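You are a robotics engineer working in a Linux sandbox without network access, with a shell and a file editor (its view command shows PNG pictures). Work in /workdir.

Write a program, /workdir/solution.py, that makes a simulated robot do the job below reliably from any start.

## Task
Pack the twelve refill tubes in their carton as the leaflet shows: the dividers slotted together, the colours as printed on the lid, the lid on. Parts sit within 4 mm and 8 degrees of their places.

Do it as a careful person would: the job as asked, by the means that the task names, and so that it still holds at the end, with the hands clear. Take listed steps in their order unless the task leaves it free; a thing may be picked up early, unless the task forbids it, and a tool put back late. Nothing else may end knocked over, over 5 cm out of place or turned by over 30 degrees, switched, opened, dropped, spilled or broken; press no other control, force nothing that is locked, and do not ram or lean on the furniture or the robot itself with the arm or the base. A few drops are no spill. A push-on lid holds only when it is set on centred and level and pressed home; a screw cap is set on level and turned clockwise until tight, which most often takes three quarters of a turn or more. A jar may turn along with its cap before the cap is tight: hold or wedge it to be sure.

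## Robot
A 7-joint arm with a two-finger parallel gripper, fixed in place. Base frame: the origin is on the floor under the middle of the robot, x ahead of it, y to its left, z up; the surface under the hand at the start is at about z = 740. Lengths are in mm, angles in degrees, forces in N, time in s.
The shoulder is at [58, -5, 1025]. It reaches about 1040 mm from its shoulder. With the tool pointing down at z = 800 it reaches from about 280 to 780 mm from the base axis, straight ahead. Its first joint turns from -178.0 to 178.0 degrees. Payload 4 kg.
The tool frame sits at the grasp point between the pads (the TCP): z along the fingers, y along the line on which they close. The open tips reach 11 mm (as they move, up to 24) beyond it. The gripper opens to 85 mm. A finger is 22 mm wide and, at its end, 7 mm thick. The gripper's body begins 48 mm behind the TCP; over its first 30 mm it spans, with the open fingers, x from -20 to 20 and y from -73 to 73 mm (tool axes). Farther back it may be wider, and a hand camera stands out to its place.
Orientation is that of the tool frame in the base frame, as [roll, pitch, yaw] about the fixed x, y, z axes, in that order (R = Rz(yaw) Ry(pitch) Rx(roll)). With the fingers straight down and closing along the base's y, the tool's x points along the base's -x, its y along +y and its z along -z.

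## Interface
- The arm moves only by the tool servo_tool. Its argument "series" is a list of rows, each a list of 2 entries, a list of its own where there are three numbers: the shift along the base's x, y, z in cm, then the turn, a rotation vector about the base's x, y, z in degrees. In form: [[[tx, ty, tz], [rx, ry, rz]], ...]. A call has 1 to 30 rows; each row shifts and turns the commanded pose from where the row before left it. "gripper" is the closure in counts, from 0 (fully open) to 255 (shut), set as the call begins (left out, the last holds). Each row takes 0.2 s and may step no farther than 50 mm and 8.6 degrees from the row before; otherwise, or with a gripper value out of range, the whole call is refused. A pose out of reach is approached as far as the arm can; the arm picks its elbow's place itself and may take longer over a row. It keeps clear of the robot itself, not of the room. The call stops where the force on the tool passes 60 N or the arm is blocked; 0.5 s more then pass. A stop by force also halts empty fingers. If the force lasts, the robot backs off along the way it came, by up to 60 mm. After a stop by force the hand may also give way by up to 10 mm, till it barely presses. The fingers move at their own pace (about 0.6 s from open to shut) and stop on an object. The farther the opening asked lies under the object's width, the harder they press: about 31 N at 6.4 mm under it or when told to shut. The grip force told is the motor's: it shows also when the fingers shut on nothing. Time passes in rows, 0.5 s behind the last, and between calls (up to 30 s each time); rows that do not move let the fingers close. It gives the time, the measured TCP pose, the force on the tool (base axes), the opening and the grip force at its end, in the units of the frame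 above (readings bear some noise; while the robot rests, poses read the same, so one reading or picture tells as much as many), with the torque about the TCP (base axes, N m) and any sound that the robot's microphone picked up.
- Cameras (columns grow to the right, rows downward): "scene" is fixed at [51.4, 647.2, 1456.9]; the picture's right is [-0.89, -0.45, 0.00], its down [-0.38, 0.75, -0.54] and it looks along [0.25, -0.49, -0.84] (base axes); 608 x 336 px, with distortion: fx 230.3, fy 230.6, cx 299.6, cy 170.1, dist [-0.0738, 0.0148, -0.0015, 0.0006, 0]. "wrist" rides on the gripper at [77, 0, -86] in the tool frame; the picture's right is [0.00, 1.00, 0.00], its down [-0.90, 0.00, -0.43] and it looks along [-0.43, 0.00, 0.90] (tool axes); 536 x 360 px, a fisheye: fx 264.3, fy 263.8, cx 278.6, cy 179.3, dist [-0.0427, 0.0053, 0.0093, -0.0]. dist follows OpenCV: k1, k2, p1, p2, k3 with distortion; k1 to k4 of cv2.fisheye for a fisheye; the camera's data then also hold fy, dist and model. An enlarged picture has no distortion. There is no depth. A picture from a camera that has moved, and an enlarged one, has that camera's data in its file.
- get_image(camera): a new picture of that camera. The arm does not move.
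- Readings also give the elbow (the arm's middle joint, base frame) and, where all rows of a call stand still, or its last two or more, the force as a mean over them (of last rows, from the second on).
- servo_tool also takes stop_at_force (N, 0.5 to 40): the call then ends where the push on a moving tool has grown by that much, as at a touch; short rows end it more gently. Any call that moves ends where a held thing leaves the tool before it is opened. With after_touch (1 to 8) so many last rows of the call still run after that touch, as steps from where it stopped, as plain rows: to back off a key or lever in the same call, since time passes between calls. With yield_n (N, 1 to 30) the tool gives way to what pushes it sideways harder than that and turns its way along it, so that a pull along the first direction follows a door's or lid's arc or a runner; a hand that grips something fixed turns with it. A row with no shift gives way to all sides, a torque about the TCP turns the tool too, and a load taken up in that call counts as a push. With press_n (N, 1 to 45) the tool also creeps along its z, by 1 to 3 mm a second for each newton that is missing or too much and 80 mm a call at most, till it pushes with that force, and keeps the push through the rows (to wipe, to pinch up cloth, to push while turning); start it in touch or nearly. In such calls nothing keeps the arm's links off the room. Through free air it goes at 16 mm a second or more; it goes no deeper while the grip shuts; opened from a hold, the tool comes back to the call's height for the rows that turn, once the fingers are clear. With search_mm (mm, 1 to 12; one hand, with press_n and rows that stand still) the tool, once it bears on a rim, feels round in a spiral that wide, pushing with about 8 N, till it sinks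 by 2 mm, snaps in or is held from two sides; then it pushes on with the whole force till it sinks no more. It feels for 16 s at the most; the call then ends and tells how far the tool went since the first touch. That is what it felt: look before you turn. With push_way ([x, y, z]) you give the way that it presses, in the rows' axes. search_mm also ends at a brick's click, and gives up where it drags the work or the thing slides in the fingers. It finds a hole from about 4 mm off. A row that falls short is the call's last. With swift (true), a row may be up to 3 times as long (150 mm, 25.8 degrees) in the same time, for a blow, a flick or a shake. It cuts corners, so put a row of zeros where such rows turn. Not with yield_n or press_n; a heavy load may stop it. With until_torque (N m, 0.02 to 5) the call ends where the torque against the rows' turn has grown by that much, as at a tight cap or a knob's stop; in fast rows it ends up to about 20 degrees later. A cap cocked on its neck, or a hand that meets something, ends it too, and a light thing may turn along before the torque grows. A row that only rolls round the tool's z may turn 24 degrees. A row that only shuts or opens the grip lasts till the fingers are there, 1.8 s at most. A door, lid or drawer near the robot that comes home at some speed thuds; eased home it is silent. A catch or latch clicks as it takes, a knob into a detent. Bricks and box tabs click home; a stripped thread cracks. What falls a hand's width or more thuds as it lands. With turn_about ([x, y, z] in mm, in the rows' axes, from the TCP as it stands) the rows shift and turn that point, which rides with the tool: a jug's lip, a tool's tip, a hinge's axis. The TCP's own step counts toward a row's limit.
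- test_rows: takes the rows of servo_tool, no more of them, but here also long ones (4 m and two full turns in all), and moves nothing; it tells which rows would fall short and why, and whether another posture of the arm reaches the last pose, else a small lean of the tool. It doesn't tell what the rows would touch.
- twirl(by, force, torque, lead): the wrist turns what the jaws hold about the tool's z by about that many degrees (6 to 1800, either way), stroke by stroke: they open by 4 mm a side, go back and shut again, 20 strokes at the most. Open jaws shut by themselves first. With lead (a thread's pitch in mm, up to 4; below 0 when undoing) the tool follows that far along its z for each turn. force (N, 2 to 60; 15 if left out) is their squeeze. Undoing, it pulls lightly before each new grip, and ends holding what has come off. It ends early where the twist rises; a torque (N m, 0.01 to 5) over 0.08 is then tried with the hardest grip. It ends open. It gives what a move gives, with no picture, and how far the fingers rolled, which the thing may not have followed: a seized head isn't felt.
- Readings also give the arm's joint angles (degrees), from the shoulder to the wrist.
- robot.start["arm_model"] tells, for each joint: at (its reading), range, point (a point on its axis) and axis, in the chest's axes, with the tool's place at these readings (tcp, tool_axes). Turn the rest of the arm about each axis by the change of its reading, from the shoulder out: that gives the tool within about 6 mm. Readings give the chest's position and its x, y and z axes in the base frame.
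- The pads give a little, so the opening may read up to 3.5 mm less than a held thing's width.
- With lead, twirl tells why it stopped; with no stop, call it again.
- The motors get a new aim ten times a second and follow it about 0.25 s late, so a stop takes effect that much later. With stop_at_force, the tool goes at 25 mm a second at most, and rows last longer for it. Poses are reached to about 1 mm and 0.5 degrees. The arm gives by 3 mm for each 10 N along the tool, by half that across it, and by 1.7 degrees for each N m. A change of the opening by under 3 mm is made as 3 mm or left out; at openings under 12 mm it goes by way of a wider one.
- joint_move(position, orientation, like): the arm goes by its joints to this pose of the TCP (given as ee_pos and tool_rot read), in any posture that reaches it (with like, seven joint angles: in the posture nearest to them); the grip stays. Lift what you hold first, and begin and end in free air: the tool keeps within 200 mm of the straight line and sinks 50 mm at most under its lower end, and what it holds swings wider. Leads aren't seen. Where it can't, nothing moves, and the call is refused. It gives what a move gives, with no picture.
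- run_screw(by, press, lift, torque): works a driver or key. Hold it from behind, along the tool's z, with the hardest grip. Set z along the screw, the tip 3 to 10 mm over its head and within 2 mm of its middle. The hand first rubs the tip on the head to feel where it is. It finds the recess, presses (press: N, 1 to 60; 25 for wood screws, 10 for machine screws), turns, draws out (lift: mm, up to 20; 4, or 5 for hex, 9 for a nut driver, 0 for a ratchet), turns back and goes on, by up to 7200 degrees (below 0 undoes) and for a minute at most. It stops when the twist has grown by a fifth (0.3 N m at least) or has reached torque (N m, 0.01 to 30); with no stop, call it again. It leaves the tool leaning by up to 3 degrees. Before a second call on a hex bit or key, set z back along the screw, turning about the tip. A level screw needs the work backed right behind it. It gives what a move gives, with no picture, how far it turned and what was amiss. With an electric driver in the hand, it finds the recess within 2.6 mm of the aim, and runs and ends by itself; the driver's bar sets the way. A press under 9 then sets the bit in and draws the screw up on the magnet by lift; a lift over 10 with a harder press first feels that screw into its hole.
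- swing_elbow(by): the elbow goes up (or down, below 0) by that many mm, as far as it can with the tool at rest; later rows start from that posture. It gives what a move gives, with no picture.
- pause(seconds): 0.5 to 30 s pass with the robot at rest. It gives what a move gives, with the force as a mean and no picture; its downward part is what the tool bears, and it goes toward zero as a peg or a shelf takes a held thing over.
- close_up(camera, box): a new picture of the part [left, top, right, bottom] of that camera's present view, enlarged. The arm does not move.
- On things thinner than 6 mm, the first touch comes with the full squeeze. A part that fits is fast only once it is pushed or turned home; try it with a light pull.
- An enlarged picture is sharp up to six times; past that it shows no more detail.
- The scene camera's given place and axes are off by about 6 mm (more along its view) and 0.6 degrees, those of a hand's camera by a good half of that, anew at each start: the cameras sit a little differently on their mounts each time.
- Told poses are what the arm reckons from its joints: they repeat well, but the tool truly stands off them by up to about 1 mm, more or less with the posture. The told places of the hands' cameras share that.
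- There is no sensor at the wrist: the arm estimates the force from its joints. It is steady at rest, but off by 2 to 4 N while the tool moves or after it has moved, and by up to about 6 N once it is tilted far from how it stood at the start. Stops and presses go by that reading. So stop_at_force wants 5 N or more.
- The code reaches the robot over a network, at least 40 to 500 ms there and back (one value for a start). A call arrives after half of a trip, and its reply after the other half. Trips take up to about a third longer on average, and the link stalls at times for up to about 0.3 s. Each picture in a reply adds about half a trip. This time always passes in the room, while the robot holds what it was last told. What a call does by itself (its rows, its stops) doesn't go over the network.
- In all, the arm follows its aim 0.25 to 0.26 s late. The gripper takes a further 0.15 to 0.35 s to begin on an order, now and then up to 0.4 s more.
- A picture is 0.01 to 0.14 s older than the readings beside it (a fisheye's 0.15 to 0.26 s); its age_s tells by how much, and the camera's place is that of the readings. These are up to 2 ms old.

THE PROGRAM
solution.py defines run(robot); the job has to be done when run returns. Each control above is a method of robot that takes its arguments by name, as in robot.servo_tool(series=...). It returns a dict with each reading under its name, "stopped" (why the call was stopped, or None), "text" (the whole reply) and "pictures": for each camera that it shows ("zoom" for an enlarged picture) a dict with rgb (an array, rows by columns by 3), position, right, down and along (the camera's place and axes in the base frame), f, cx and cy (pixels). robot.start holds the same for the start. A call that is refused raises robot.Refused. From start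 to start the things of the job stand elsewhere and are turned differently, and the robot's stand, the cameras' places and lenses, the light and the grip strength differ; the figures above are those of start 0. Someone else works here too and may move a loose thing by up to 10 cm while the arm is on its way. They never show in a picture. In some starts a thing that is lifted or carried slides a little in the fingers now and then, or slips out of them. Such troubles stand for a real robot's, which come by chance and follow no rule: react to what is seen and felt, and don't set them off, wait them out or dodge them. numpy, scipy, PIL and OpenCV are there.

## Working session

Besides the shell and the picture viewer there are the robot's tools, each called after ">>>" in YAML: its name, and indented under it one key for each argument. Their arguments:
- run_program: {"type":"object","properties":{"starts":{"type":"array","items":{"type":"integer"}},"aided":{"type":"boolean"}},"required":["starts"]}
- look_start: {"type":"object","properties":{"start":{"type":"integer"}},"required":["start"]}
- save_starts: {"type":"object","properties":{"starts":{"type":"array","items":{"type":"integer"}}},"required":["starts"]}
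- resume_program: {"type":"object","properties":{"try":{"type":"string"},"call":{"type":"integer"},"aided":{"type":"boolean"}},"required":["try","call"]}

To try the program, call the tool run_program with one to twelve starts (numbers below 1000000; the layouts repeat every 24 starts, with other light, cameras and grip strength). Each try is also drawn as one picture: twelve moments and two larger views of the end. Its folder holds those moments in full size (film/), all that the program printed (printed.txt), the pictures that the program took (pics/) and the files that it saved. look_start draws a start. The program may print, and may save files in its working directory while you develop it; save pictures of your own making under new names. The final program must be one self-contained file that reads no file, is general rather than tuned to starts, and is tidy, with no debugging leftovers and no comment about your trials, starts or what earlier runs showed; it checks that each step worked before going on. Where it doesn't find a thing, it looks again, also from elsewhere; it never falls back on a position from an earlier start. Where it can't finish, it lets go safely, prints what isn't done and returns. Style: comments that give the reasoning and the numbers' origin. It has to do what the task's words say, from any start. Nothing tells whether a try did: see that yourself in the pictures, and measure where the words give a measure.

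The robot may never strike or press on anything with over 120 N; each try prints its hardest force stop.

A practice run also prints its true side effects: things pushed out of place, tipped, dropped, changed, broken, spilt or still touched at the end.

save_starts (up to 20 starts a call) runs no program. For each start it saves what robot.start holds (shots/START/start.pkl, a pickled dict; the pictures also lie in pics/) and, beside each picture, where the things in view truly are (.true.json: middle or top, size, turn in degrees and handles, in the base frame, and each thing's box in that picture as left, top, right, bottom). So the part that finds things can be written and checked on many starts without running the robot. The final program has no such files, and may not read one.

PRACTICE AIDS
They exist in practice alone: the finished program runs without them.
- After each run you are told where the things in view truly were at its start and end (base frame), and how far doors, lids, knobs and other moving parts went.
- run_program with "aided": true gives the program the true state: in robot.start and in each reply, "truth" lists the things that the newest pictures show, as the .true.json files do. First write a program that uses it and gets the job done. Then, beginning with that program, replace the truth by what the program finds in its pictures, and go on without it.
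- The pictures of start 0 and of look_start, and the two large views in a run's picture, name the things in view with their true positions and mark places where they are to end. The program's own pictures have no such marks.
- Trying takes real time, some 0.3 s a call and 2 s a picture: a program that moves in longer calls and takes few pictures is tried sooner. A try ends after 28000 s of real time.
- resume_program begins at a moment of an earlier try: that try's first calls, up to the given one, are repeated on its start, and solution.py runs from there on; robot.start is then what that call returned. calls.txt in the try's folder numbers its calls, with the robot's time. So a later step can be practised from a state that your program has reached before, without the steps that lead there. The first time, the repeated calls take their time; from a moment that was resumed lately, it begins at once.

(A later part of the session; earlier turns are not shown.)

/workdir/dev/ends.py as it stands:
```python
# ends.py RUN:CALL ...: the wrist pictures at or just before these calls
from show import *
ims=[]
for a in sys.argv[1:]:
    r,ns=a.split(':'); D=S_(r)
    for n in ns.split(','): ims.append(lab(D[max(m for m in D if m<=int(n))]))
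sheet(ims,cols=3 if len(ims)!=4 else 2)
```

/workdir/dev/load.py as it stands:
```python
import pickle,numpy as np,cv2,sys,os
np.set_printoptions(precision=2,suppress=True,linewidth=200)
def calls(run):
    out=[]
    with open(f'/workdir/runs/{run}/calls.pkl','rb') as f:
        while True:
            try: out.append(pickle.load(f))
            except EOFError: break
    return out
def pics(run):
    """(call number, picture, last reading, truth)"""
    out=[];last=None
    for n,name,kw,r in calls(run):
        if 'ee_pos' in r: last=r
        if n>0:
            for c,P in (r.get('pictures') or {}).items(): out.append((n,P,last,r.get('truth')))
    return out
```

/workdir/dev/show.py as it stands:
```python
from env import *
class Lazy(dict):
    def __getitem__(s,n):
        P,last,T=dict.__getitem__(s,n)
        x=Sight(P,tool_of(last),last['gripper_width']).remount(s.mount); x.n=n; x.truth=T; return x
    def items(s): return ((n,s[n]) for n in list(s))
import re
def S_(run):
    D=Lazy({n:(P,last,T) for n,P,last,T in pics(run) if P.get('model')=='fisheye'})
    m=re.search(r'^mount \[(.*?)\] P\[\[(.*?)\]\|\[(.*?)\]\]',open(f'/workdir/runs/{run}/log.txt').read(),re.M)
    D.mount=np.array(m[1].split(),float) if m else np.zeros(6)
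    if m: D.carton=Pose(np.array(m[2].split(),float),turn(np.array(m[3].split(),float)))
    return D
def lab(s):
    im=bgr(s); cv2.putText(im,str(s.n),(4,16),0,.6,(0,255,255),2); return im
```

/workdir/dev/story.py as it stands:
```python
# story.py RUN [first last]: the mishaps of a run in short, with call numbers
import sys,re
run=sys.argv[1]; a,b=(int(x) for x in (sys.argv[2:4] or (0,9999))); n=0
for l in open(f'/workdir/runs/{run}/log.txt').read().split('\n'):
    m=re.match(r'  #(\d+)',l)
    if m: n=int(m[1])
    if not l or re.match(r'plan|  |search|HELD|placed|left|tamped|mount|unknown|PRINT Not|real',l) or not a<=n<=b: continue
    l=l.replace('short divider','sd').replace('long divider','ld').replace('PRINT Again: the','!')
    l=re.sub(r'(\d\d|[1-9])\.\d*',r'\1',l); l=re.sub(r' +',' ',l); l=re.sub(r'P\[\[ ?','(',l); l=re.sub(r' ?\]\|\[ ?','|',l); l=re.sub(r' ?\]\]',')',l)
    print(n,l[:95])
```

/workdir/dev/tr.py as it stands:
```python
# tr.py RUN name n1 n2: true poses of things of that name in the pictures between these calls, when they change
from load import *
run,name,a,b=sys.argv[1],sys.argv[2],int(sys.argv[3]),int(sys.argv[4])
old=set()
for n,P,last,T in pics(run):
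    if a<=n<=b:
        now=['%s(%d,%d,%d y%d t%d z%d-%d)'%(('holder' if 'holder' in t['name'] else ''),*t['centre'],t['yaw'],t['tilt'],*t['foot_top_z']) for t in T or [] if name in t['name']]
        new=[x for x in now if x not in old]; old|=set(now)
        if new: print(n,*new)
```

>>> run_program:
  starts: [136,137,138,139,140,141,142,143,144,145,146,147]
  aided: true

```text
start 136: the program ran to its end; ended at 754 s after 308 calls; force stops 0; side effects: none; picture: runs/065_start136/film.png
truly, at the start (base frame, mm): tube carton middle [375.0, 481.0, 775.0], turned -46.0 degrees; short divider middle [54.0, 593.0, 770.0], turned 42.0 degrees; short divider middle [75.0, 569.0, 770.0], turned 42.0 degrees; short divider middle [97.0, 545.0, 770.0], turned 42.0 degrees; short divider middle [118.0, 521.0, 770.0], turned 42.0 degrees; short divider middle [139.0, 497.0, 770.0], turned 42.0 degrees; long divider middle [131.0, 652.0, 770.0], turned -42.0 degrees; red refill tube middle [645.0, 237.0, 770.0], turned -66.0 degrees; blue refill tube middle [782.0, 315.0, 770.0], turned -132.0 degrees; yellow refill tube middle [578.0, 407.0, 770.0], turned -174.0 degrees; yellow refill tube middle [329.0, 315.0, 770.0], turned 90.0 degrees; red refill tube middle [562.0, 15.0, 770.0], turned -152.0 degrees; blue refill tube middle [514.0, 492.0, 770.0], turned -52.0 degrees; blue refill tube middle [286.0, 366.0, 770.0], turned 101.0 degrees; red refill tube middle [697.0, 206.0, 770.0], turned 142.0 degrees; yellow refill tube middle [560.0, 166.0, 770.0], turned -125.0 degrees
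truly, at the end (base frame, mm): tube carton middle [368.0, 474.0, 775.0], turned -46.0 degrees; short divider middle [337.0, 505.0, 763.0], turned 44.0 degrees; short divider middle [368.0, 473.0, 763.0], turned 44.0 degrees; short divider middle [307.0, 536.0, 763.0], turned -136.0 degrees; short divider middle [400.0, 443.0, 763.0], turned 44.0 degrees; short divider middle [431.0, 411.0, 763.0], turned 44.0 degrees; long divider middle [131.0, 652.0, 770.0], turned -42.0 degrees; red refill tube middle [645.0, 237.0, 770.0], turned -66.0 degrees; blue refill tube middle [782.0, 315.0, 770.0], turned -132.0 degrees; yellow refill tube middle [578.0, 407.0, 770.0], turned -174.0 degrees; yellow refill tube middle [329.0, 315.0, 770.0], turned 90.0 degrees; red refill tube middle [562.0, 15.0, 770.0], turned -152.0 degrees; blue refill tube middle [514.0, 492.0, 770.0], turned -52.0 degrees; blue refill tube middle [286.0, 366.0, 770.0], turned 101.0 degrees; red refill tube middle [697.0, 206.0, 770.0], turned 142.0 degrees; yellow refill tube middle [560.0, 166.0, 770.0], turned -125.0 degrees
6 lines; ['Stopped: RECOVERED [1, 1, 1, 1, 1, 0]']

start 137: the program ran to its end; ended at 276 s after 127 calls; force stops 0; side effects: none; picture: runs/065_start137/film.png
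truly, at the start (base frame, mm): tube carton middle [392.0, 527.0, 775.0], turned 50.0 degrees; short divider middle [80.0, 633.0, 770.0], turned 45.0 degrees; short divider middle [103.0, 610.0, 770.0], turned 45.0 degrees; short divider middle [125.0, 587.0, 770.0], turned 45.0 degrees; short divider middle [148.0, 565.0, 770.0], turned 45.0 degrees; short divider middle [170.0, 542.0, 770.0], turned 45.0 degrees; long divider middle [171.0, 684.0, 770.0], turned -44.0 degrees; red refill tube middle [564.0, 515.0, 770.0], turned 135.0 degrees; blue refill tube middle [501.0, 414.0, 770.0], turned 130.0 degrees; yellow refill tube middle [565.0, 375.0, 770.0], turned 31.0 degrees; yellow refill tube middle [496.0, 189.0, 770.0], turned -34.0 degrees; red refill tube middle [546.0, 288.0, 770.0], turned 29.0 degrees; blue refill tube middle [396.0, 261.0, 770.0], turned 172.0 degrees; blue refill tube middle [655.0, 227.0, 770.0], turned 19.0 degrees; red refill tube middle [437.0, 216.0, 770.0], turned 1.0 degrees; yellow refill tube middle [320.0, 346.0, 770.0], turned -12.0 degrees
truly, at the end (base frame, mm): tube carton middle [392.0, 528.0, 775.0], turned 49.0 degrees; short divider middle [449.0, 595.0, 763.0], turned 139.0 degrees; short divider middle [420.0, 561.0, 763.0], turned 139.0 degrees; short divider middle [392.0, 528.0, 763.0], turned 140.0 degrees; short divider middle [363.0, 494.0, 763.0], turned 139.0 degrees; short divider middle [335.0, 461.0, 763.0], turned 139.0 degrees; long divider middle [171.0, 684.0, 770.0], turned -44.0 degrees; red refill tube middle [564.0, 515.0, 770.0], turned 135.0 degrees; blue refill tube middle [501.0, 414.0, 770.0], turned 130.0 degrees; yellow refill tube middle [565.0, 375.0, 770.0], turned 31.0 degrees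; yellow refill tube middle [496.0, 189.0, 770.0], turned -34.0 degrees; red refill tube middle [546.0, 288.0, 770.0], turned 29.0 degrees; blue refill tube middle [396.0, 261.0, 770.0], turned 172.0 degrees; blue refill tube middle [655.0, 227.0, 770.0], turned 19.0 degrees; red refill tube middle [437.0, 216.0, 770.0], turned 1.0 degrees; yellow refill tube middle [320.0, 346.0, 770.0], turned -12.0 degrees
3 lines; ['Stopped: RECOVERED [1, 1, 1, 1, 1, 0]']

start 138: the program ran to its end; ended at 280 s after 132 calls; force stops 0; side effects: none; picture: runs/065_start138/film.png
truly, at the start (base frame, mm): tube carton middle [469.0, 325.0, 775.0], turned 129.0 degrees; short divider middle [11.0, 567.0, 770.0], turned 64.0 degrees; short divider middle [40.0, 553.0, 770.0], turned 64.0 degrees; short divider middle [69.0, 539.0, 770.0], turned 64.0 degrees; short divider middle [97.0, 525.0, 770.0], turned 64.0 degrees; short divider middle [126.0, 511.0, 770.0], turned 64.0 degrees; long divider middle [226.0, 541.0, 770.0], turned -53.0 degrees; red refill tube middle [573.0, 121.0, 770.0], turned -100.0 degrees; blue refill tube middle [609.0, 422.0, 770.0], turned -118.0 degrees; yellow refill tube middle [690.0, 273.0, 770.0], turned -16.0 degrees; yellow refill tube middle [434.0, 134.0, 770.0], turned 134.0 degrees; red refill tube middle [644.0, 366.0, 770.0], turned 82.0 degrees; blue refill tube middle [326.0, 301.0, 770.0], turned -46.0 degrees; blue refill tube middle [624.0, -8.0, 770.0], turned 167.0 degrees; red refill tube middle [685.0, 113.0, 770.0], turned 78.0 degrees; yellow refill tube middle [755.0, 242.0, 770.0], turned -153.0 degrees
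truly, at the end (base frame, mm): tube carton middle [470.0, 326.0, 775.0], turned 129.0 degrees; short divider middle [8.0, 569.0, 770.0], turned 61.0 degrees; short divider middle [442.0, 360.0, 763.0], turned -141.0 degrees; short divider middle [470.0, 326.0, 763.0], turned 39.0 degrees; short divider middle [498.0, 292.0, 763.0], turned 39.0 degrees; short divider middle [525.0, 258.0, 763.0], turned 39.0 degrees; long divider middle [227.0, 541.0, 770.0], turned -53.0 degrees; red refill tube middle [573.0, 121.0, 770.0], turned -100.0 degrees; blue refill tube middle [609.0, 422.0, 770.0], turned -118.0 degrees; yellow refill tube middle [690.0, 273.0, 770.0], turned -16.0 degrees; yellow refill tube middle [434.0, 134.0, 770.0], turned 134.0 degrees; red refill tube middle [644.0, 366.0, 770.0], turned 82.0 degrees; blue refill tube middle [326.0, 301.0, 770.0], turned -46.0 degrees; blue refill tube middle [624.0, -8.0, 770.0], turned 167.0 degrees; red refill tube middle [685.0, 113.0, 770.0], turned 78.0 degrees; yellow refill tube middle [755.0, 242.0, 770.0], turned -153.0 degrees
4 lines; ['Stopped: RECOVERED [1, 1, 1, 1, 0, 0]']

start 139: the program ran to its end; ended at 626 s after 256 calls; force stops 0; side effects: none; picture: runs/065_start139/film.png
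truly, at the start (base frame, mm): tube carton middle [354.0, 400.0, 775.0], turned -43.0 degrees; short divider middle [6.0, 496.0, 770.0], turned 68.0 degrees; short divider middle [36.0, 484.0, 770.0], turned 68.0 degrees; short divider middle [65.0, 472.0, 770.0], turned 68.0 degrees; short divider middle [95.0, 460.0, 770.0], turned 68.0 degrees; short divider middle [125.0, 448.0, 770.0], turned 68.0 degrees; long divider middle [88.0, 616.0, 770.0], turned -45.0 degrees; red refill tube middle [313.0, 281.0, 770.0], turned -36.0 degrees; blue refill tube middle [518.0, 265.0, 770.0], turned 82.0 degrees; yellow refill tube middle [544.0, 197.0, 770.0], turned 156.0 degrees; yellow refill tube middle [496.0, 86.0, 770.0], turned -178.0 degrees; red refill tube middle [322.0, 137.0, 770.0], turned -159.0 degrees; blue refill tube middle [246.0, 353.0, 770.0], turned 79.0 degrees; blue refill tube middle [434.0, 183.0, 770.0], turned -150.0 degrees; red refill tube middle [426.0, 73.0, 770.0], turned -32.0 degrees; yellow refill tube middle [737.0, 173.0, 770.0], turned -40.0 degrees
truly, at the end (base frame, mm): tube carton middle [355.0, 401.0, 775.0], turned -44.0 degrees; short divider middle [291.0, 462.0, 763.0], turned 46.0 degrees; short divider middle [323.0, 431.0, 763.0], turned 46.0 degrees; short divider middle [355.0, 401.0, 763.0], turned 46.0 degrees; short divider middle [387.0, 371.0, 763.0], turned 46.0 degrees; short divider middle [419.0, 341.0, 763.0], turned 46.0 degrees; long divider middle [355.0, 402.0, 763.0], turned -43.0 degrees; red refill tube middle [313.0, 281.0, 770.0], turned -36.0 degrees; blue refill tube middle [518.0, 265.0, 770.0], turned 82.0 degrees; yellow refill tube middle [544.0, 197.0, 770.0], turned 156.0 degrees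; yellow refill tube middle [496.0, 86.0, 770.0], turned -178.0 degrees; red refill tube middle [322.0, 137.0, 770.0], turned -159.0 degrees; blue refill tube middle [246.0, 353.0, 770.0], turned 79.0 degrees; yellow refill tube middle [737.0, 173.0, 770.0], turned -40.0 degrees; yellow refill tube middle [480.0, 419.0, 770.0], turned -56.0 degrees; blue refill tube middle [227.0, 269.0, 770.0], turned -8.0 degrees
5 lines; ['Stopped: RECOVERED [1, 1, 1, 1, 1, 1]']

start 140: the program ran to its end; ended at 823 s after 325 calls; force stops 0; side effects: none; picture: runs/065_start140/film.png
truly, at the start (base frame, mm): tube carton middle [240.0, 388.0, 775.0], turned -126.0 degrees; short divider middle [40.0, 524.0, 770.0], turned 40.0 degrees; short divider middle [60.0, 500.0, 770.0], turned 40.0 degrees; short divider middle [81.0, 475.0, 770.0], turned 40.0 degrees; short divider middle [102.0, 451.0, 770.0], turned 40.0 degrees; short divider middle [122.0, 426.0, 770.0], turned 40.0 degrees; long divider middle [111.0, 594.0, 770.0], turned -50.0 degrees; red refill tube middle [376.0, 219.0, 770.0], turned 116.0 degrees; blue refill tube middle [452.0, 72.0, 770.0], turned 170.0 degrees; yellow refill tube middle [546.0, 261.0, 770.0], turned 90.0 degrees; yellow refill tube middle [429.0, 257.0, 770.0], turned -148.0 degrees; red refill tube middle [520.0, 343.0, 770.0], turned 32.0 degrees; blue refill tube middle [456.0, 474.0, 770.0], turned -164.0 degrees; blue refill tube middle [432.0, 143.0, 770.0], turned -85.0 degrees; red refill tube middle [575.0, 149.0, 770.0], turned -17.0 degrees; yellow refill tube middle [311.0, 297.0, 770.0], turned 82.0 degrees
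truly, at the end (base frame, mm): tube carton middle [233.0, 404.0, 775.0], turned -125.0 degrees; short divider middle [41.0, 523.0, 770.0], turned 40.0 degrees; short divider middle [61.0, 499.0, 770.0], turned 40.0 degrees; short divider middle [272.0, 442.0, 744.0], turned 47.0 degrees; short divider middle [207.0, 368.0, 763.0], turned 145.0 degrees; short divider middle [182.0, 332.0, 763.0], turned 145.0 degrees; long divider middle [111.0, 594.0, 770.0], turned -50.0 degrees; red refill tube middle [376.0, 219.0, 770.0], turned 116.0 degrees; blue refill tube middle [452.0, 72.0, 770.0], turned 170.0 degrees; yellow refill tube middle [546.0, 261.0, 770.0], turned 90.0 degrees; yellow refill tube middle [429.0, 257.0, 770.0], turned -148.0 degrees; blue refill tube middle [456.0, 474.0, 770.0], turned -164.0 degrees; blue refill tube middle [432.0, 143.0, 770.0], turned -85.0 degrees; red refill tube middle [575.0, 149.0, 770.0], turned -17.0 degrees; yellow refill tube middle [311.0, 297.0, 770.0], turned 82.0 degrees; blue refill tube middle [635.0, 366.0, 770.0], turned -23.0 degrees
5 lines; ['Stopped: the short divider was not found']

start 141: the program ran to its end; ended at 423 s after 157 calls; force stops 0; side effects: none; picture: runs/065_start141/film.png
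truly, at the start (base frame, mm): tube carton middle [342.0, 472.0, 775.0], turned 94.0 degrees; short divider middle [17.0, 640.0, 770.0], turned 53.0 degrees; short divider middle [42.0, 621.0, 770.0], turned 53.0 degrees; short divider middle [68.0, 602.0, 770.0], turned 53.0 degrees; short divider middle [93.0, 582.0, 770.0], turned 53.0 degrees; short divider middle [119.0, 563.0, 770.0], turned 53.0 degrees; long divider middle [99.0, 750.0, 770.0], turned -58.0 degrees; red refill tube middle [441.0, 282.0, 770.0], turned 69.0 degrees; blue refill tube middle [605.0, 262.0, 770.0], turned 92.0 degrees; yellow refill tube middle [612.0, 396.0, 770.0], turned -163.0 degrees; yellow refill tube middle [434.0, 177.0, 770.0], turned -19.0 degrees; red refill tube middle [549.0, 60.0, 770.0], turned -3.0 degrees; blue refill tube middle [640.0, 339.0, 770.0], turned 29.0 degrees; blue refill tube middle [651.0, 519.0, 770.0], turned 32.0 degrees; red refill tube middle [684.0, 144.0, 770.0], turned 85.0 degrees; yellow refill tube middle [210.0, 359.0, 770.0], turned -179.0 degrees
truly, at the end (base frame, mm): tube carton middle [342.0, 473.0, 775.0], turned 94.0 degrees; short divider middle [17.0, 641.0, 770.0], turned 52.0 degrees; short divider middle [339.0, 517.0, 763.0], turned -176.0 degrees; short divider middle [342.0, 473.0, 763.0], turned 4.0 degrees; short divider middle [345.0, 428.0, 763.0], turned 4.0 degrees; short divider middle [348.0, 385.0, 763.0], turned 4.0 degrees; long divider middle [99.0, 750.0, 770.0], turned -58.0 degrees; red refill tube middle [441.0, 282.0, 770.0], turned 69.0 degrees; blue refill tube middle [605.0, 262.0, 770.0], turned 92.0 degrees; yellow refill tube middle [612.0, 396.0, 770.0], turned -163.0 degrees; yellow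 refill tube middle [430.0, 183.0, 770.0], turned -19.0 degrees; blue refill tube middle [640.0, 339.0, 770.0], turned 29.0 degrees; blue refill tube middle [651.0, 519.0, 770.0], turned 32.0 degrees; yellow refill tube middle [210.0, 359.0, 770.0], turned -179.0 degrees; blue refill tube middle [373.0, 244.0, 770.0], turned -77.0 degrees; red refill tube middle [281.0, 699.0, 770.0], turned -164.0 degrees
3 lines; ['Stopped: RECOVERED [1, 1, 1, 1, 0, 0]']

start 142: the program ran to its end; ended at 184 s after 78 calls; force stops 0; side effects: none; picture: runs/065_start142/film.png
truly, at the start (base frame, mm): tube carton middle [525.0, 465.0, 775.0], turned 128.0 degrees; short divider middle [90.0, 618.0, 770.0], turned 58.0 degrees; short divider middle [117.0, 601.0, 770.0], turned 58.0 degrees; short divider middle [144.0, 584.0, 770.0], turned 58.0 degrees; short divider middle [171.0, 567.0, 770.0], turned 58.0 degrees; short divider middle [198.0, 550.0, 770.0], turned 58.0 degrees; long divider middle [271.0, 617.0, 770.0], turned -43.0 degrees; red refill tube middle [422.0, 611.0, 770.0], turned -143.0 degrees; blue refill tube middle [656.0, 324.0, 770.0], turned -34.0 degrees; yellow refill tube middle [285.0, 501.0, 770.0], turned -68.0 degrees; yellow refill tube middle [726.0, 141.0, 770.0], turned 87.0 degrees; red refill tube middle [440.0, 263.0, 770.0], turned 35.0 degrees; blue refill tube middle [704.0, 217.0, 770.0], turned -104.0 degrees; blue refill tube middle [624.0, 172.0, 770.0], turned 157.0 degrees; red refill tube middle [691.0, 27.0, 770.0], turned 103.0 degrees; yellow refill tube middle [354.0, 421.0, 770.0], turned 40.0 degrees
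truly, at the end (base frame, mm): tube carton middle [525.0, 465.0, 775.0], turned 128.0 degrees; short divider middle [90.0, 618.0, 770.0], turned 58.0 degrees; short divider middle [117.0, 601.0, 770.0], turned 58.0 degrees; short divider middle [144.0, 584.0, 770.0], turned 58.0 degrees; short divider middle [552.0, 430.0, 763.0], turned 38.0 degrees; short divider middle [580.0, 395.0, 763.0], turned 38.0 degrees; long divider middle [271.0, 617.0, 770.0], turned -43.0 degrees; red refill tube middle [422.0, 611.0, 770.0], turned -143.0 degrees; blue refill tube middle [656.0, 324.0, 770.0], turned -34.0 degrees; yellow refill tube middle [285.0, 501.0, 770.0], turned -68.0 degrees; yellow refill tube middle [726.0, 141.0, 770.0], turned 87.0 degrees; red refill tube middle [440.0, 263.0, 770.0], turned 35.0 degrees; blue refill tube middle [704.0, 217.0, 770.0], turned -104.0 degrees; blue refill tube middle [624.0, 172.0, 770.0], turned 157.0 degrees; red refill tube middle [691.0, 27.0, 770.0], turned 103.0 degrees; yellow refill tube middle [354.0, 421.0, 770.0], turned 40.0 degrees
3 lines; ['Stopped: RECOVERED [1, 1, 0, 0, 0, 0]']

start 143: the program ran to its end; ended at 321 s after 123 calls; force stops 0; side effects: none; picture: runs/065_start143/film.png
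truly, at the start (base frame, mm): tube carton middle [460.0, -511.0, 775.0], turned 177.0 degrees; short divider middle [764.0, -343.0, 770.0], turned -99.0 degrees; short divider middle [732.0, -338.0, 770.0], turned -99.0 degrees; short divider middle [701.0, -333.0, 770.0], turned -99.0 degrees; short divider middle [669.0, -329.0, 770.0], turned -99.0 degrees; short divider middle [637.0, -324.0, 770.0], turned -99.0 degrees; long divider middle [759.0, -443.0, 770.0], turned 177.0 degrees; red refill tube middle [35.0, -308.0, 770.0], turned 4.0 degrees; blue refill tube middle [43.0, -496.0, 770.0], turned 25.0 degrees; yellow refill tube middle [384.0, -403.0, 770.0], turned 143.0 degrees; yellow refill tube middle [173.0, -564.0, 770.0], turned 4.0 degrees; red refill tube middle [175.0, -492.0, 770.0], turned -179.0 degrees; blue refill tube middle [215.0, -376.0, 770.0], turned -77.0 degrees; blue refill tube middle [280.0, -454.0, 770.0], turned -63.0 degrees; red refill tube middle [115.0, -410.0, 770.0], turned 66.0 degrees; yellow refill tube middle [554.0, -294.0, 770.0], turned -33.0 degrees
truly, at the end (base frame, mm): tube carton middle [461.0, -511.0, 775.0], turned 177.0 degrees; short divider middle [763.0, -343.0, 770.0], turned -99.0 degrees; short divider middle [732.0, -338.0, 770.0], turned -99.0 degrees; short divider middle [700.0, -333.0, 770.0], turned -99.0 degrees; short divider middle [505.0, -514.0, 763.0], turned -94.0 degrees; short divider middle [549.0, -516.0, 763.0], turned -93.0 degrees; long divider middle [759.0, -443.0, 770.0], turned 177.0 degrees; red refill tube middle [35.0, -308.0, 770.0], turned 4.0 degrees; blue refill tube middle [43.0, -496.0, 770.0], turned 25.0 degrees; yellow refill tube middle [384.0, -403.0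, 770.0], turned 143.0 degrees; yellow refill tube middle [173.0, -564.0, 770.0], turned 4.0 degrees; red refill tube middle [175.0, -492.0, 770.0], turned -179.0 degrees; blue refill tube middle [215.0, -376.0, 770.0], turned -77.0 degrees; blue refill tube middle [280.0, -454.0, 770.0], turned -63.0 degrees; red refill tube middle [115.0, -410.0, 770.0], turned 66.0 degrees; yellow refill tube middle [554.0, -294.0, 770.0], turned -33.0 degrees
3 lines; ['Stopped: RECOVERED [0, 0, 0, 1, 1, 0]']

start 144: the program ran to its end; ended at 1550 s after 522 calls; force stops 0; side effects: none; picture: runs/065_start144/film.png
truly, at the start (base frame, mm): tube carton middle [468.0, 501.0, 775.0], turned -47.0 degrees; short divider middle [149.0, 510.0, 770.0], turned 64.0 degrees; short divider middle [177.0, 496.0, 770.0], turned 64.0 degrees; short divider middle [206.0, 482.0, 770.0], turned 64.0 degrees; short divider middle [235.0, 468.0, 770.0], turned 64.0 degrees; short divider middle [264.0, 454.0, 770.0], turned 64.0 degrees; long divider middle [201.0, 640.0, 770.0], turned -45.0 degrees; red refill tube middle [595.0, 362.0, 770.0], turned 30.0 degrees; blue refill tube middle [668.0, 13.0, 770.0], turned -82.0 degrees; yellow refill tube middle [827.0, 397.0, 770.0], turned -45.0 degrees; yellow refill tube middle [441.0, 320.0, 770.0], turned -85.0 degrees; red refill tube middle [409.0, 391.0, 770.0], turned 156.0 degrees; blue refill tube middle [716.0, 138.0, 770.0], turned 23.0 degrees; blue refill tube middle [560.0, 216.0, 770.0], turned -140.0 degrees; red refill tube middle [499.0, 112.0, 770.0], turned 149.0 degrees; yellow refill tube middle [333.0, 312.0, 770.0], turned 88.0 degrees
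truly, at the end (base frame, mm): tube carton middle [321.0, 541.0, 775.0], turned -62.0 degrees; short divider middle [300.0, 579.0, 763.0], turned 28.0 degrees; short divider middle [321.0, 541.0, 763.0], turned 29.0 degrees; short divider middle [342.0, 502.0, 763.0], turned 28.0 degrees; short divider middle [279.0, 618.0, 763.0], turned -152.0 degrees; short divider middle [363.0, 463.0, 763.0], turned 28.0 degrees; long divider middle [149.0, 683.0, 770.0], turned -49.0 degrees; red refill tube middle [595.0, 362.0, 770.0], turned 30.0 degrees; blue refill tube middle [668.0, 13.0, 770.0], turned -82.0 degrees; yellow refill tube middle [827.0, 397.0, 770.0], turned -45.0 degrees; yellow refill tube middle [420.0, 312.0, 770.0], turned -79.0 degrees; red refill tube middle [345.0, 372.0, 770.0], turned -172.0 degrees; blue refill tube middle [716.0, 138.0, 770.0], turned 23.0 degrees; blue refill tube middle [560.0, 216.0, 770.0], turned -140.0 degrees; red refill tube middle [499.0, 112.0, 770.0], turned 149.0 degrees; yellow refill tube middle [333.0, 312.0, 770.0], turned 88.0 degrees
14 lines; ['Stopped: RECOVERED [1, 1, 1, 1, 1, 0]']

start 145: the program ran to its end; ended at 253 s after 122 calls; force stops 0; side effects: none; picture: runs/065_start145/film.png
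truly, at the start (base frame, mm): tube carton middle [350.0, 546.0, 775.0], turned -42.0 degrees; short divider middle [-45.0, 734.0, 770.0], turned 39.0 degrees; short divider middle [-24.0, 709.0, 770.0], turned 39.0 degrees; short divider middle [-4.0, 684.0, 770.0], turned 39.0 degrees; short divider middle [16.0, 660.0, 770.0], turned 39.0 degrees; short divider middle [37.0, 635.0, 770.0], turned 39.0 degrees; long divider middle [94.0, 766.0, 770.0], turned -43.0 degrees; red refill tube middle [357.0, 687.0, 770.0], turned -10.0 degrees; blue refill tube middle [642.0, 443.0, 770.0], turned 38.0 degrees; yellow refill tube middle [332.0, 420.0, 770.0], turned -151.0 degrees; yellow refill tube middle [534.0, 501.0, 770.0], turned 7.0 degrees; red refill tube middle [698.0, 312.0, 770.0], turned -7.0 degrees; blue refill tube middle [180.0, 541.0, 770.0], turned -157.0 degrees; blue refill tube middle [234.0, 414.0, 770.0], turned 69.0 degrees; red refill tube middle [301.0, 342.0, 770.0], turned 154.0 degrees; yellow refill tube middle [621.0, 212.0, 770.0], turned -41.0 degrees
truly, at the end (base frame, mm): tube carton middle [348.0, 548.0, 775.0], turned -42.0 degrees; short divider middle [284.0, 607.0, 763.0], turned 48.0 degrees; short divider middle [316.0, 578.0, 763.0], turned 48.0 degrees; short divider middle [349.0, 548.0, 763.0], turned 48.0 degrees; short divider middle [381.0, 518.0, 763.0], turned 48.0 degrees; short divider middle [414.0, 488.0, 763.0], turned 48.0 degrees; long divider middle [348.0, 548.0, 763.0], turned -42.0 degrees; red refill tube middle [357.0, 687.0, 770.0], turned -10.0 degrees; blue refill tube middle [642.0, 443.0, 770.0], turned 38.0 degrees; yellow refill tube middle [332.0, 420.0, 770.0], turned -151.0 degrees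; yellow refill tube middle [534.0, 501.0, 770.0], turned 7.0 degrees; red refill tube middle [698.0, 312.0, 770.0], turned -7.0 degrees; blue refill tube middle [180.0, 541.0, 770.0], turned -157.0 degrees; blue refill tube middle [234.0, 414.0, 770.0], turned 69.0 degrees; red refill tube middle [301.0, 342.0, 770.0], turned 154.0 degrees; yellow refill tube middle [621.0, 212.0, 770.0], turned -41.0 degrees
3 lines; ['Stopped: RECOVERED [1, 1, 1, 1, 1, 1]']

start 146: the program ran to its end; ended at 165 s after 88 calls; force stops 0; side effects: none; picture: runs/065_start146/film.png
truly, at the start (base frame, mm): tube carton middle [337.0, 457.0, 775.0], turned -153.0 degrees; short divider middle [38.0, 594.0, 770.0], turned 62.0 degrees; short divider middle [66.0, 579.0, 770.0], turned 62.0 degrees; short divider middle [94.0, 564.0, 770.0], turned 62.0 degrees; short divider middle [123.0, 549.0, 770.0], turned 62.0 degrees; short divider middle [151.0, 534.0, 770.0], turned 62.0 degrees; long divider middle [167.0, 666.0, 770.0], turned -61.0 degrees; red refill tube middle [540.0, 82.0, 770.0], turned -49.0 degrees; blue refill tube middle [642.0, 224.0, 770.0], turned 83.0 degrees; yellow refill tube middle [601.0, 10.0, 770.0], turned 14.0 degrees; yellow refill tube middle [616.0, 300.0, 770.0], turned -100.0 degrees; red refill tube middle [559.0, 151.0, 770.0], turned 19.0 degrees; blue refill tube middle [652.0, 374.0, 770.0], turned -129.0 degrees; blue refill tube middle [434.0, 294.0, 770.0], turned -87.0 degrees; red refill tube middle [373.0, 254.0, 770.0], turned -25.0 degrees; yellow refill tube middle [714.0, 303.0, 770.0], turned -60.0 degrees
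truly, at the end (base frame, mm): tube carton middle [339.0, 459.0, 775.0], turned -153.0 degrees; short divider middle [36.0, 595.0, 770.0], turned 62.0 degrees; short divider middle [65.0, 580.0, 770.0], turned 62.0 degrees; short divider middle [339.0, 458.0, 763.0], turned 117.0 degrees; short divider middle [300.0, 439.0, 763.0], turned 117.0 degrees; short divider middle [261.0, 418.0, 763.0], turned 117.0 degrees; long divider middle [167.0, 666.0, 770.0], turned -61.0 degrees; blue refill tube middle [642.0, 224.0, 770.0], turned 83.0 degrees; yellow refill tube middle [616.0, 300.0, 770.0], turned -100.0 degrees; blue refill tube middle [652.0, 374.0, 770.0], turned -129.0 degrees; blue refill tube middle [434.0, 294.0, 770.0], turned -87.0 degrees; red refill tube middle [373.0, 254.0, 770.0], turned -25.0 degrees; yellow refill tube middle [714.0, 303.0, 770.0], turned -60.0 degrees; yellow refill tube middle [732.0, 238.0, 770.0], turned -53.0 degrees; blue refill tube middle [538.0, 257.0, 770.0], turned 125.0 degrees; red refill tube middle [456.0, 381.0, 770.0], turned -104.0 degrees
3 lines; ['Stopped: RECOVERED [1, 1, 1, 0, 0, 0]']

start 147: the program ran to its end; ended at 263 s after 110 calls; force stops 0; side effects: none; picture: runs/065_start147/film.png
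truly, at the start (base frame, mm): tube carton middle [251.0, 401.0, 775.0], turned 63.0 degrees; short divider middle [-56.0, 603.0, 770.0], turned 55.0 degrees; short divider middle [-29.0, 585.0, 770.0], turned 55.0 degrees; short divider middle [-3.0, 566.0, 770.0], turned 55.0 degrees; short divider middle [23.0, 548.0, 770.0], turned 55.0 degrees; short divider middle [49.0, 529.0, 770.0], turned 55.0 degrees; long divider middle [91.0, 643.0, 770.0], turned -44.0 degrees; red refill tube middle [448.0, 69.0, 770.0], turned -106.0 degrees; blue refill tube middle [523.0, 47.0, 770.0], turned 132.0 degrees; yellow refill tube middle [787.0, 273.0, 770.0], turned 77.0 degrees; yellow refill tube middle [478.0, 263.0, 770.0], turned 136.0 degrees; red refill tube middle [541.0, 235.0, 770.0], turned 176.0 degrees; blue refill tube middle [600.0, 188.0, 770.0], turned 103.0 degrees; blue refill tube middle [520.0, 415.0, 770.0], turned -3.0 degrees; red refill tube middle [527.0, -24.0, 770.0], turned 157.0 degrees; yellow refill tube middle [524.0, 306.0, 770.0], turned -54.0 degrees
truly, at the end (base frame, mm): tube carton middle [252.0, 403.0, 775.0], turned 63.0 degrees; short divider middle [-56.0, 604.0, 770.0], turned 54.0 degrees; short divider middle [271.0, 443.0, 763.0], turned 153.0 degrees; short divider middle [251.0, 403.0, 763.0], turned 153.0 degrees; short divider middle [232.0, 363.0, 763.0], turned 153.0 degrees; short divider middle [212.0, 325.0, 763.0], turned 153.0 degrees; long divider middle [91.0, 643.0, 770.0], turned -44.0 degrees; red refill tube middle [448.0, 69.0, 770.0], turned -106.0 degrees; blue refill tube middle [523.0, 47.0, 770.0], turned 132.0 degrees; yellow refill tube middle [787.0, 273.0, 770.0], turned 77.0 degrees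; yellow refill tube middle [478.0, 263.0, 770.0], turned 136.0 degrees; red refill tube middle [541.0, 235.0, 770.0], turned 176.0 degrees; blue refill tube middle [600.0, 188.0, 770.0], turned 103.0 degrees; blue refill tube middle [520.0, 415.0, 770.0], turned -3.0 degrees; red refill tube middle [527.0, -24.0, 770.0], turned 157.0 degrees; yellow refill tube middle [524.0, 306.0, 770.0], turned -54.0 degrees
3 lines; ['Stopped: RECOVERED [1, 1, 1, 1, 0, 0]']
```

```bash
cd /workdir/dev; python3 story.py 065_start140 | grep -v 'has left' | cut -c1-130 | tail -32; echo; python3 story.py 065_start144 | grep -v 'has left' | grep -v '^[0-9]* hunt' | cut -c1-130 | tail -62; python3 tr.py 065_start144 carton 0 600 | cut -c1-50 | tr '\n' ' '
```

```text
249 hunt sd (288 429 741|86 39 34) 0.33
249 fallen (287 429 737|96 43 30) [18 53 27 7] [48 68 31 28] 0.58
251 hunt sd (284 425 766|99 14 60) 0.30
257 hunt sd (259 455 743|42 -94 -102) 0.32
257 fallen (259 456 745|35 -84 -109) [63 15 4 26] [70 48 28 32] 0.56
259 hunt sd (285 436 766|48 23 43) 0.21
261 hunt sd (230 501 805|-4 5 -124) 0.30
267 hunt sd (240 490 792|23 15 53) 0.33
267 fallen (232 501 797|-3 5 -125) [21 48 18 10] [41 48 22 22] 0.06
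269 hunt sd (331 435 792|3 3 57) 0.22
271 hunt sd (309 519 798|-3 -0.6 -35) 0.26
277 hunt sd (287 428 741|87 37 38) 0.30
279 hunt sd (154 360 795|43 18 57) 0.37
285 hunt sd (276 383 818|115 60 26) 0.34
285 fallen (287 430 737|98 43 31) [18 40 18 2] [52 69 33 33] 0.53
287 hunt sd (156 362 794|42 20 53) 0.38
293 hunt sd (258 456 750|33 -90 -104) 0.34
293 fallen (258 456 746|32 -85 -105) [35 23 10 20] [72 53 33 33] 0.48
295 hunt sd (245 487 786|37 24 47) 0.27
301 hunt sd (239 487 793|27 14 53) 0.34
301 fallen (157 393 801|5 4 55) [35 46 7 17] [48 48 20 22] 0.21
303 hunt sd (374 473 776|36 -17 -57) 0.11
305 hunt sd (310 513 775|33 -19 -62) 0.20
307 hunt sd (256 481 768|56 22 57) 0.20
309 hunt sd (219 499 759|71 -123 -69) 0.33
315 hunt sd (150 389 814|-8 10 -125) 0.32
315 fallen (287 429 735|97 44 29) [15 44 24 7] [49 59 26 33] 0.45
317 hunt sd (254 479 770|53 27 49) 0.37
323 hunt sd (257 455 746|40 -89 -105) 0.30
323 fallen (231 499 804|8 3 54) [51 48 13 12] [63 48 22 22] 0.23
323 PRINT Stopped: the sd was not found
325 PRINT 5 lines; ['Stopped: the sd was not found']

45 DROP sd
47 ! sd slipped out of the fingers
61 fallen (508 453 767|70 53 13) [43 45 12 18] [64 66 12 33] 0.88
61 TAKE sd (508 453 770|70 53 13) False
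69 ! fingers closed to 0 mm on the sd
81 fallen (518 429 769|74 53 11) [42 60 23 3] [69 69 33 33] 0.80
81 shove (518 429 768|74 53 11) inf
81 SLIDE sd [-50 -48 0. ] [-50 -48 0. ] (504 443 799|167 66 0.) (array([0., 0., 0.]), 43)
90 ! sd could not be taken where it lay
117 fallen (442 409 781|-17 -92 -91) [22 29 11 9] [31 47 22 12] 0.74
117 TAKE sd (457 372 779|82 54 -16) False
125 ! fingers closed to 0 mm on the sd
147 fallen (468 378 766|82 45 -0.) [51 27 5 11] [65 38 5 22] 0.76
147 shove (468 378 769|82 45 -0.) inf
147 SLIDE sd [-60 34 0. ] [-60 34 0. ] (477 407 790|173 46 0.) (array([0., 0., 0.]), 30)
155 ! sd could not be taken where it lay
171 fallen (372 439 776|-7 -86 -113) [55 5 12 0] [66 24 32 22] 0.84
171 TAKE sd (384 403 767|100 43 -6) False
179 ! fingers closed to 0 mm on the sd
192 fallen (391 404 775|78 46 -1) [29 43 8 16] [48 60 14 33] 0.82
192 TAKE sd (391 404 775|78 46 -1) False
200 ! fingers closed to 0 mm on the sd
213 fallen (390 419 773|79 38 -1) [35 62 16 9] [66 70 28 33] 0.83
213 shove (390 419 769|79 38 -1) inf
213 SLIDE sd [-48 50 0. ] [-48 50 0. ] (402 446 787|156 88 0.) (array([0., 0., 0.]), 59)
221 ! sd could not be taken where it lay
235 fallen (320 502 771|-2 -106 -87) [46 39 11 15] [65 67 33 22] 0.77
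235 TAKE sd (339 468 773|75 45 -2) False
242 SET DOWN sd (77 586 782|27 86 27) 0.00
262 fallen (38 585 737|73 -76 -66) [42 66 23 32] [72 72 33 33] 0.86
262 TAKE sd (79 584 742|70 67 67) False
269 SET DOWN sd (77 586 742|69 69 69) 0.00
289 fallen (36 585 737|73 -74 -65) [24 66 30 31] [72 72 33 33] 0.86
289 TAKE sd (77 585 742|69 69 69) False
296 SET DOWN sd (77 586 742|69 69 69) 0.00
317 fallen (78 586 738|72 73 65) [22 72 33 32] [72 72 33 33] 0.85
317 TAKE sd (206 481 790|0. 0. 63) True
333 TAKE sd (177 495 790|0. 0. 63) True
349 TAKE sd (148 509 790|0. 0. 63) True
365 SLIDE sd [ -1 -29 0. ] [ -1 -29 0. ] (58 586 767|130 124 0.) (array([0., 0., 0.]), 87)
373 ! sd could not be taken where it lay
389 fallen (75 562 742|63 64 71) [66 43 33 29] [72 72 33 33] 0.87
389 TAKE sd (76 562 742|69 68 68) False
396 SET DOWN sd (136 487 770|13 59 144) 6
397 ! sd slipped out of the fingers
414 fallen (56 562 741|69 -56 -62) [72 43 31 25] [72 72 33 33] 0.86
414 TAKE sd (95 570 742|63 77 77) False
421 SET DOWN sd (138 488 770|14 59 142) 7
422 ! sd slipped out of the fingers
438 fallen (109 562 737|54 97 86) [45 66 25 25] [69 72 28 33] 0.83
438 TAKE sd (75 540 742|-51 -92 92) False
446 SET DOWN sd (137 488 770|-44 10 -25) 7
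447 ! sd slipped out of the fingers
463 fallen (77 453 740|80 -51 -49) [50 63 33 25] [72 69 33 30] 0.97
463 TAKE sd (113 470 742|-79 50 -50) False
470 SET DOWN sd (144 481 770|-44 10 -24) 9
490 fallen (141 477 769|14 60 143) [59 72 30 11] [66 72 33 22] 0.99
490 TAKE sd (141 477 770|-44 11 -24) False
497 SET DOWN sd (57 566 780|-0. -0. -90) 0.00
504 TAKE sd (57 565 780|-0. -0. -90) True
520 PRINT Stopped: RECOVERED [1, 1, 1, 1, 1, 0]
522 PRINT 14 lines; ['Stopped: RECOVERED [1, 1, 1, 1, 1, 0]']
2 (468,501,775 y-47 t0 z740-810) 71 (469,498,775 y-47 t0 z740-810) 92 (431,453,775 y-60 t0 z740-810) 157 (371,488,775 y-61 t0 z740-810) 203 (368,493,775 y-61 t0 z740-810) 223 (320,541,775 y-61 t0 z740-810) 244 (319,538,775 y-63 t0 z740-810) 330 (319,539,775 y-63 t0 z740-810) 449 (322,540,775 y-62 t0 z740-810) 517 (321,540,775 y-62 t0 z740-810) 520 (321,541,775 y-62 t0 z740-810) 
```

```bash
cd /workdir/dev; python3 story.py 065_start140 | grep -v 'has left' | grep -v '^[0-9]* hunt' | cut -c1-130 | head -30; python3 tr.py 065_start140 'short div' 50 330 | cut -c1-200 | tail -12;  python3 ends.py 065_start140:245,247,249,277 >/dev/null
```

```text
0 way fault [1, 2, 2, 2, 2, 2, 2, 2, 2, 2, 2, 2, 2, 2, 2, 2, 2, 2, 2, 2]
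23 TAKE sd (122 426 790|0. 0. 40) True
39 TAKE sd (101 451 790|0. 0. 40) True
47 ! sd slipped out of the fingers
59 TAKE sd (100 449 790|0. 0. 40) True
75 TAKE sd (80 475 790|0. 0. 40) True
84 DROP sd
86 ! sd slipped out of the fingers
104 fallen (267 438 745|34 -86 -108) [59 22 10 29] [68 48 28 31] 0.61
104 SLIDE sd [-12 27 0. ] [-12 27 0. ] (281 424 778|76 162 0.) (array([0., 0., 0.]), 129)
114 ! sd could not be taken where it lay
136 fallen (286 430 731|103 47 28) [17 61 26 4] [48 68 31 28] 0.24
144 fallen (259 456 746|34 -83 -110) [57 14 5 29] [69 48 28 31] 0.53
187 fallen (287 428 748|76 38 33) [ 7 39 22 10] [53 59 31 33] 0.75
203 fallen (233 499 803|-5 11 -124) [33 48 15 14] [63 48 22 22] 0.06
217 fallen (259 456 745|30 -83 -107) [48 13 5 21] [68 52 33 27] 0.20
225 fallen (233 501 802|6 5 54) [36 48 11 18] [56 48 22 22] 0.19
241 fallen (259 456 745|31 -81 -109) [58 17 6 27] [68 48 28 30] 0.33
249 fallen (287 429 737|96 43 30) [18 53 27 7] [48 68 31 28] 0.58
257 fallen (259 456 745|35 -84 -109) [63 15 4 26] [70 48 28 32] 0.56
267 fallen (232 501 797|-3 5 -125) [21 48 18 10] [41 48 22 22] 0.06
285 fallen (287 430 737|98 43 31) [18 40 18 2] [52 69 33 33] 0.53
293 fallen (258 456 746|32 -85 -105) [35 23 10 20] [72 53 33 33] 0.48
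301 fallen (157 393 801|5 4 55) [35 46 7 17] [48 48 20 22] 0.21
315 fallen (287 429 735|97 44 29) [15 44 24 7] [49 59 26 33] 0.45
323 fallen (231 499 804|8 3 54) [51 48 13 12] [63 48 22 22] 0.23
323 PRINT Stopped: the sd was not found
325 PRINT 5 lines; ['Stopped: the sd was not found']
51 (41,523,770 y40 t0 z750-790) (61,499,770 y40 t0 z750-790) (82,474,770 y40 t0 z750-790) (101,449,770 y40 t0 z750-790) (189,316,763 y144 t0 z743-783)
69 (214,353,862 y144 t0 z842-882)
72 (214,352,763 y145 t0 z743-783) (188,316,763 y144 t0 z743-783)
88 (281,424,744 y46 t90 z743-746)
116 (272,442,744 y47 t90 z743-746) (207,368,763 y145 t0 z743-783) (182,332,763 y145 t0 z743-783)
```

View /workdir/tmp/a.png

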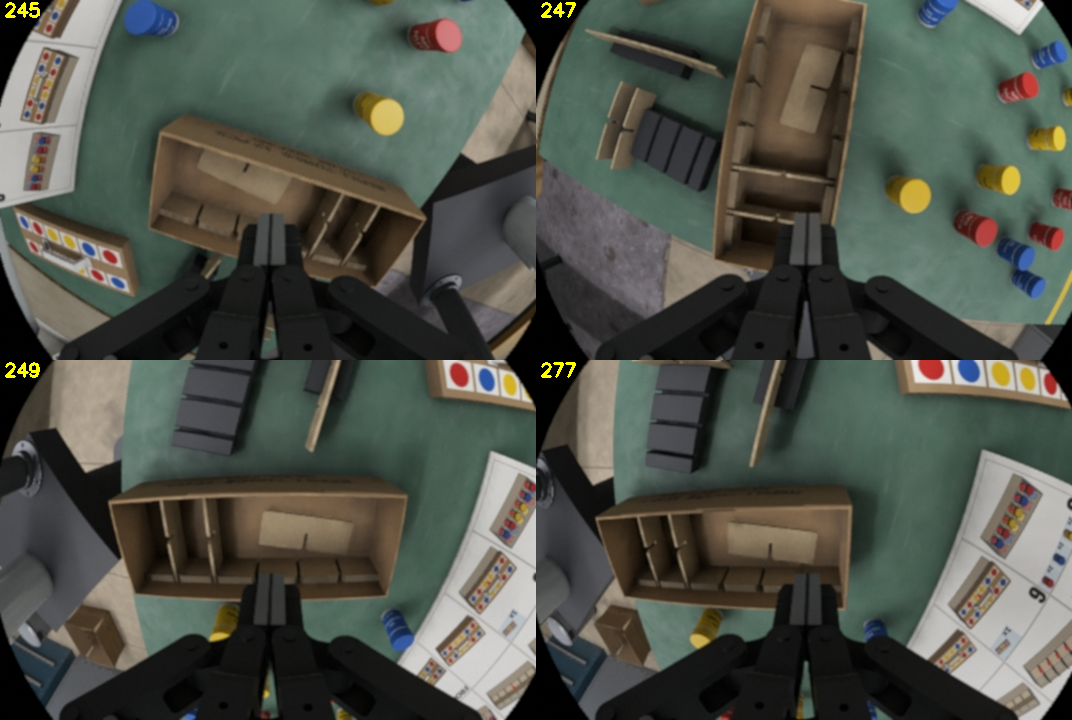

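```bash
cd /workdir; grep -n -i -E 'trial|\bstarts?\b.*[0-9]{2}|earlier run|\bruns?\b|practi|debug|truth|open\(' src/*.py | grep -v LOG | cut -c1-170; sed -n 1,64p src/e_sight.py; sed -n 1,50p src/h_arm.py
```

```text
src/f_fit.py:169:    bred from the part's trials, each a centre and axes."""
src/f_fit.py:175:    trials = [trial for sight in sights for trial in part.trials(sight, random)]
src/f_fit.py:176:    if not trials:
src/f_fit.py:178:    centres, axes = map(np.array, zip(*trials))
src/g_things.py:5:# a tube's in its centre. x runs along the length, z is up.
src/h_arm.py:74:    def way(self, start, goal, step=40.0, arc=True):
src/h_arm.py:98:        """Runs through the poses; False if the robot stopped or fell short on the way."""
src/i_parts.py:272:    def trials(self, sight, random, count=8000):
src/i_parts.py:753:    def trials(self, sight, random, count=30):
src/j_bench.py:196:        """The room round a part after a shift; None if it would run into something or come near the table's edge."""
src/k_job.py:51:                poses = arm.way(arm.tool, start, 20.0, arc=False) + poses
src/k_job.py:496:def run(robot):


def ramp(x, low, high):
    return np.clip((x - low) / (high - low), 0, 1).astype(np.float32)


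def sample(field, pixels):
    pixels = np.asarray(pixels, np.float32)
    if not pixels.size:
        return np.zeros(pixels.shape[:-1])
    flat = pixels.reshape(-1, pixels.shape[-2], 2)
    return cv2.remap(field, flat, None, cv2.INTER_LINEAR).reshape(pixels.shape[:-1])


class Sight(View):
    """A picture sorted into soft masks of the things' colours, with the green mat as the grey card."""

    def __init__(self, picture, tool=None, opening=None, mat=None):
        super().__init__(picture, tool, opening)
        hue, saturation, value = np.moveaxis(cv2.cvtColor(self.rgb, cv2.COLOR_RGB2HSV), -1, 0)
        green = (hue > 38) & (hue < 100) & (saturation > 28) & (saturation < 160) & (value > 55)
        self.mat = np.median(self.rgb[green], 0) if green.sum() > 2000 else MAT if mat is None else mat
        r, g, b = np.moveaxis((self.rgb * (MAT / self.mat)).astype(np.float32), -1, 0)
        total = r + g + b + 12
        warm, sunny = (r - g) / total, (g - b) / total
        self.fields = {
            "light": r,
            "red": ramp(warm - 1.2 * np.maximum(sunny - 0.03, 0), 0.06, 0.22),
            "blue": ramp(-sunny, 0.04, 0.16),
            "yellow": ramp(sunny - np.maximum(warm - 0.08, 0), 0.12, 0.22),
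            "card": ramp(warm, 0.0, 0.04) * ramp(warm, 0.22, 0.17) * ramp(sunny, 0.02, 0.05) * ramp(sunny, 0.19, 0.15),
            "mat": ramp(warm, -0.02, -0.05) * ramp(sunny, -0.03, 0.0) * ramp(sunny, 0.15, 0.1),
            "white": ramp(np.minimum(np.minimum(r, g), b), 140, 170) * ramp(np.abs(warm) + np.abs(sunny), 0.08, 0.05)}
        # A blurred colour reaches far into a dark ground; weighted by its brightness, it ends at the true edge.
        self.fields.update({"lit " + name: self.fields[name] * np.maximum(r, b) / 100 for name in COLOURS + ("card",)})
        self.fields["hue"] = cv2.blur(g - b, (3, 3)) / np.maximum(cv2.blur(r - b, (3, 3)), 1)
        self.fields["dark"] = ramp(r, 75, 55)
        self.fields["grey"] = ramp(r, 105, 90) * ramp(np.abs(warm) + np.abs(sunny), 0.08, 0.05)
        self.fields["dot"] = np.maximum.reduce([self.fields[name] for name in COLOURS])
        plain = (1 - self.fields["mat"] - self.fields["dot"]).clip(0)
        self.fields["base"] = plain * ramp(np.minimum(np.minimum(r, g), b), 90, 130)
        self.clear = np.ones((self.height, self.width), np.float32)
        if tool is not None:
            # The fisheye's picture is a disc, black from 1.07 focal lengths out.
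            rows, columns = np.indices(self.clear.shape)
            self.clear[np.hypot(columns - self.centre[0], rows - self.centre[1]) > 1.07 * self.focal[0]] = 0
            for low, high in hand_boxes(opening)[:9]:
                self.hide(tool(box_corners(low - 1.5, high + 1.5)))

    def hide(self, points):
        """Leaves out the part of the picture that a convex thing covers; its edges bend in a fisheye."""
        share = np.linspace(0, 1, 7)[:, None, None, None]
        pixels = self.project(points[:, None] * share + points * (1 - share)).reshape(-1, 2)
        cv2.fillConvexPoly(self.clear, cv2.convexHull(pixels.round().astype(np.int32)), 0)

    def without(self, solids):
        """A copy in which these convex things are left out."""
        sight = copy(self)
        sight.clear = self.clear.copy()
        for corners in solids:
            sight.hide(corners)
        return sight

    def sees(self, points):

# ---------------------------------------------------------------- the arm

class Reach:
    """Where the arm gets to, from its link lengths; the elbow is taken to point up."""

    def __init__(self, start):
        model = start["arm_model"]
        chest = Pose(start["chest position"], np.array(start["chest axes"]).T)
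        point = chest(model["point"])
        self.shoulder = np.append(point[0][:2], point[1][2])
        axis = np.array(model["axis"]) @ chest.R.T
        self.upper = abs((point[3] - point[1]) @ axis[2])
        self.fore = abs((point[5] - point[3]) @ axis[4])
        self.hand = float(np.linalg.norm(chest(model["tcp"]) - point[5]))

    def polar(self, p):
        d = np.asarray(p)[:2] - self.shoulder[:2]
        return float(np.hypot(*d)), bearing(d)

    def point(self, radius, azimuth, z):
        return np.append(self.shoulder[:2] + radius * heading(azimuth)[:2], z)

    def posture(self, tool):
        """Spare length of the stretched arm, and the angles of joints 4 to 7."""
        wrist = tool.p - self.hand * tool.R[:, 2]
        radius, azimuth = self.polar(wrist)
        rise = wrist[2] - self.shoulder[2]
        a, b, span = self.upper, self.fore, np.hypot(radius, rise)
        elbow = np.arccos(np.clip((span ** 2 - a * a - b * b) / (2 * a * b), -1, 1))
        pitch = np.pi / 2 - np.arctan2(rise, radius) + np.arctan2(a * np.sin(elbow), b + a * np.cos(elbow))
        M = (turn((0, 0, azimuth)) @ turn((0, np.degrees(pitch), 0))).T @ tool.R
        return (a + b - span, np.degrees(elbow), bearing(M[:, 2]), angle_between(M[:, 2], UP),
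                wrap(180 - bearing((-M[2, 0], M[2, 1]))))

    def elbow_height(self, tool):
        wrist = tool.p - self.hand * tool.R[:, 2] - self.shoulder
        a, b, span = self.upper, self.fore, np.linalg.norm(wrist)
        lift = np.arccos(np.clip((a * a + span ** 2 - b * b) / (2 * a * span), -1, 1))
        return self.shoulder[2] + a * np.sin(np.arcsin(wrist[2] / span) + lift)

    def allows(self, tool, spare=8.0):
        """Inside the joints' ranges, and off the straight wrist where the servo would flail."""
        left, elbow, twist, bend, roll = self.posture(tool)
        return left >= spare and elbow < 135 and abs(twist) < 115 and 14 < bend < 108 and abs(roll) < 158


class Arm:
    """Moves to absolute poses through servo_tool, and keeps the last readings."""
```

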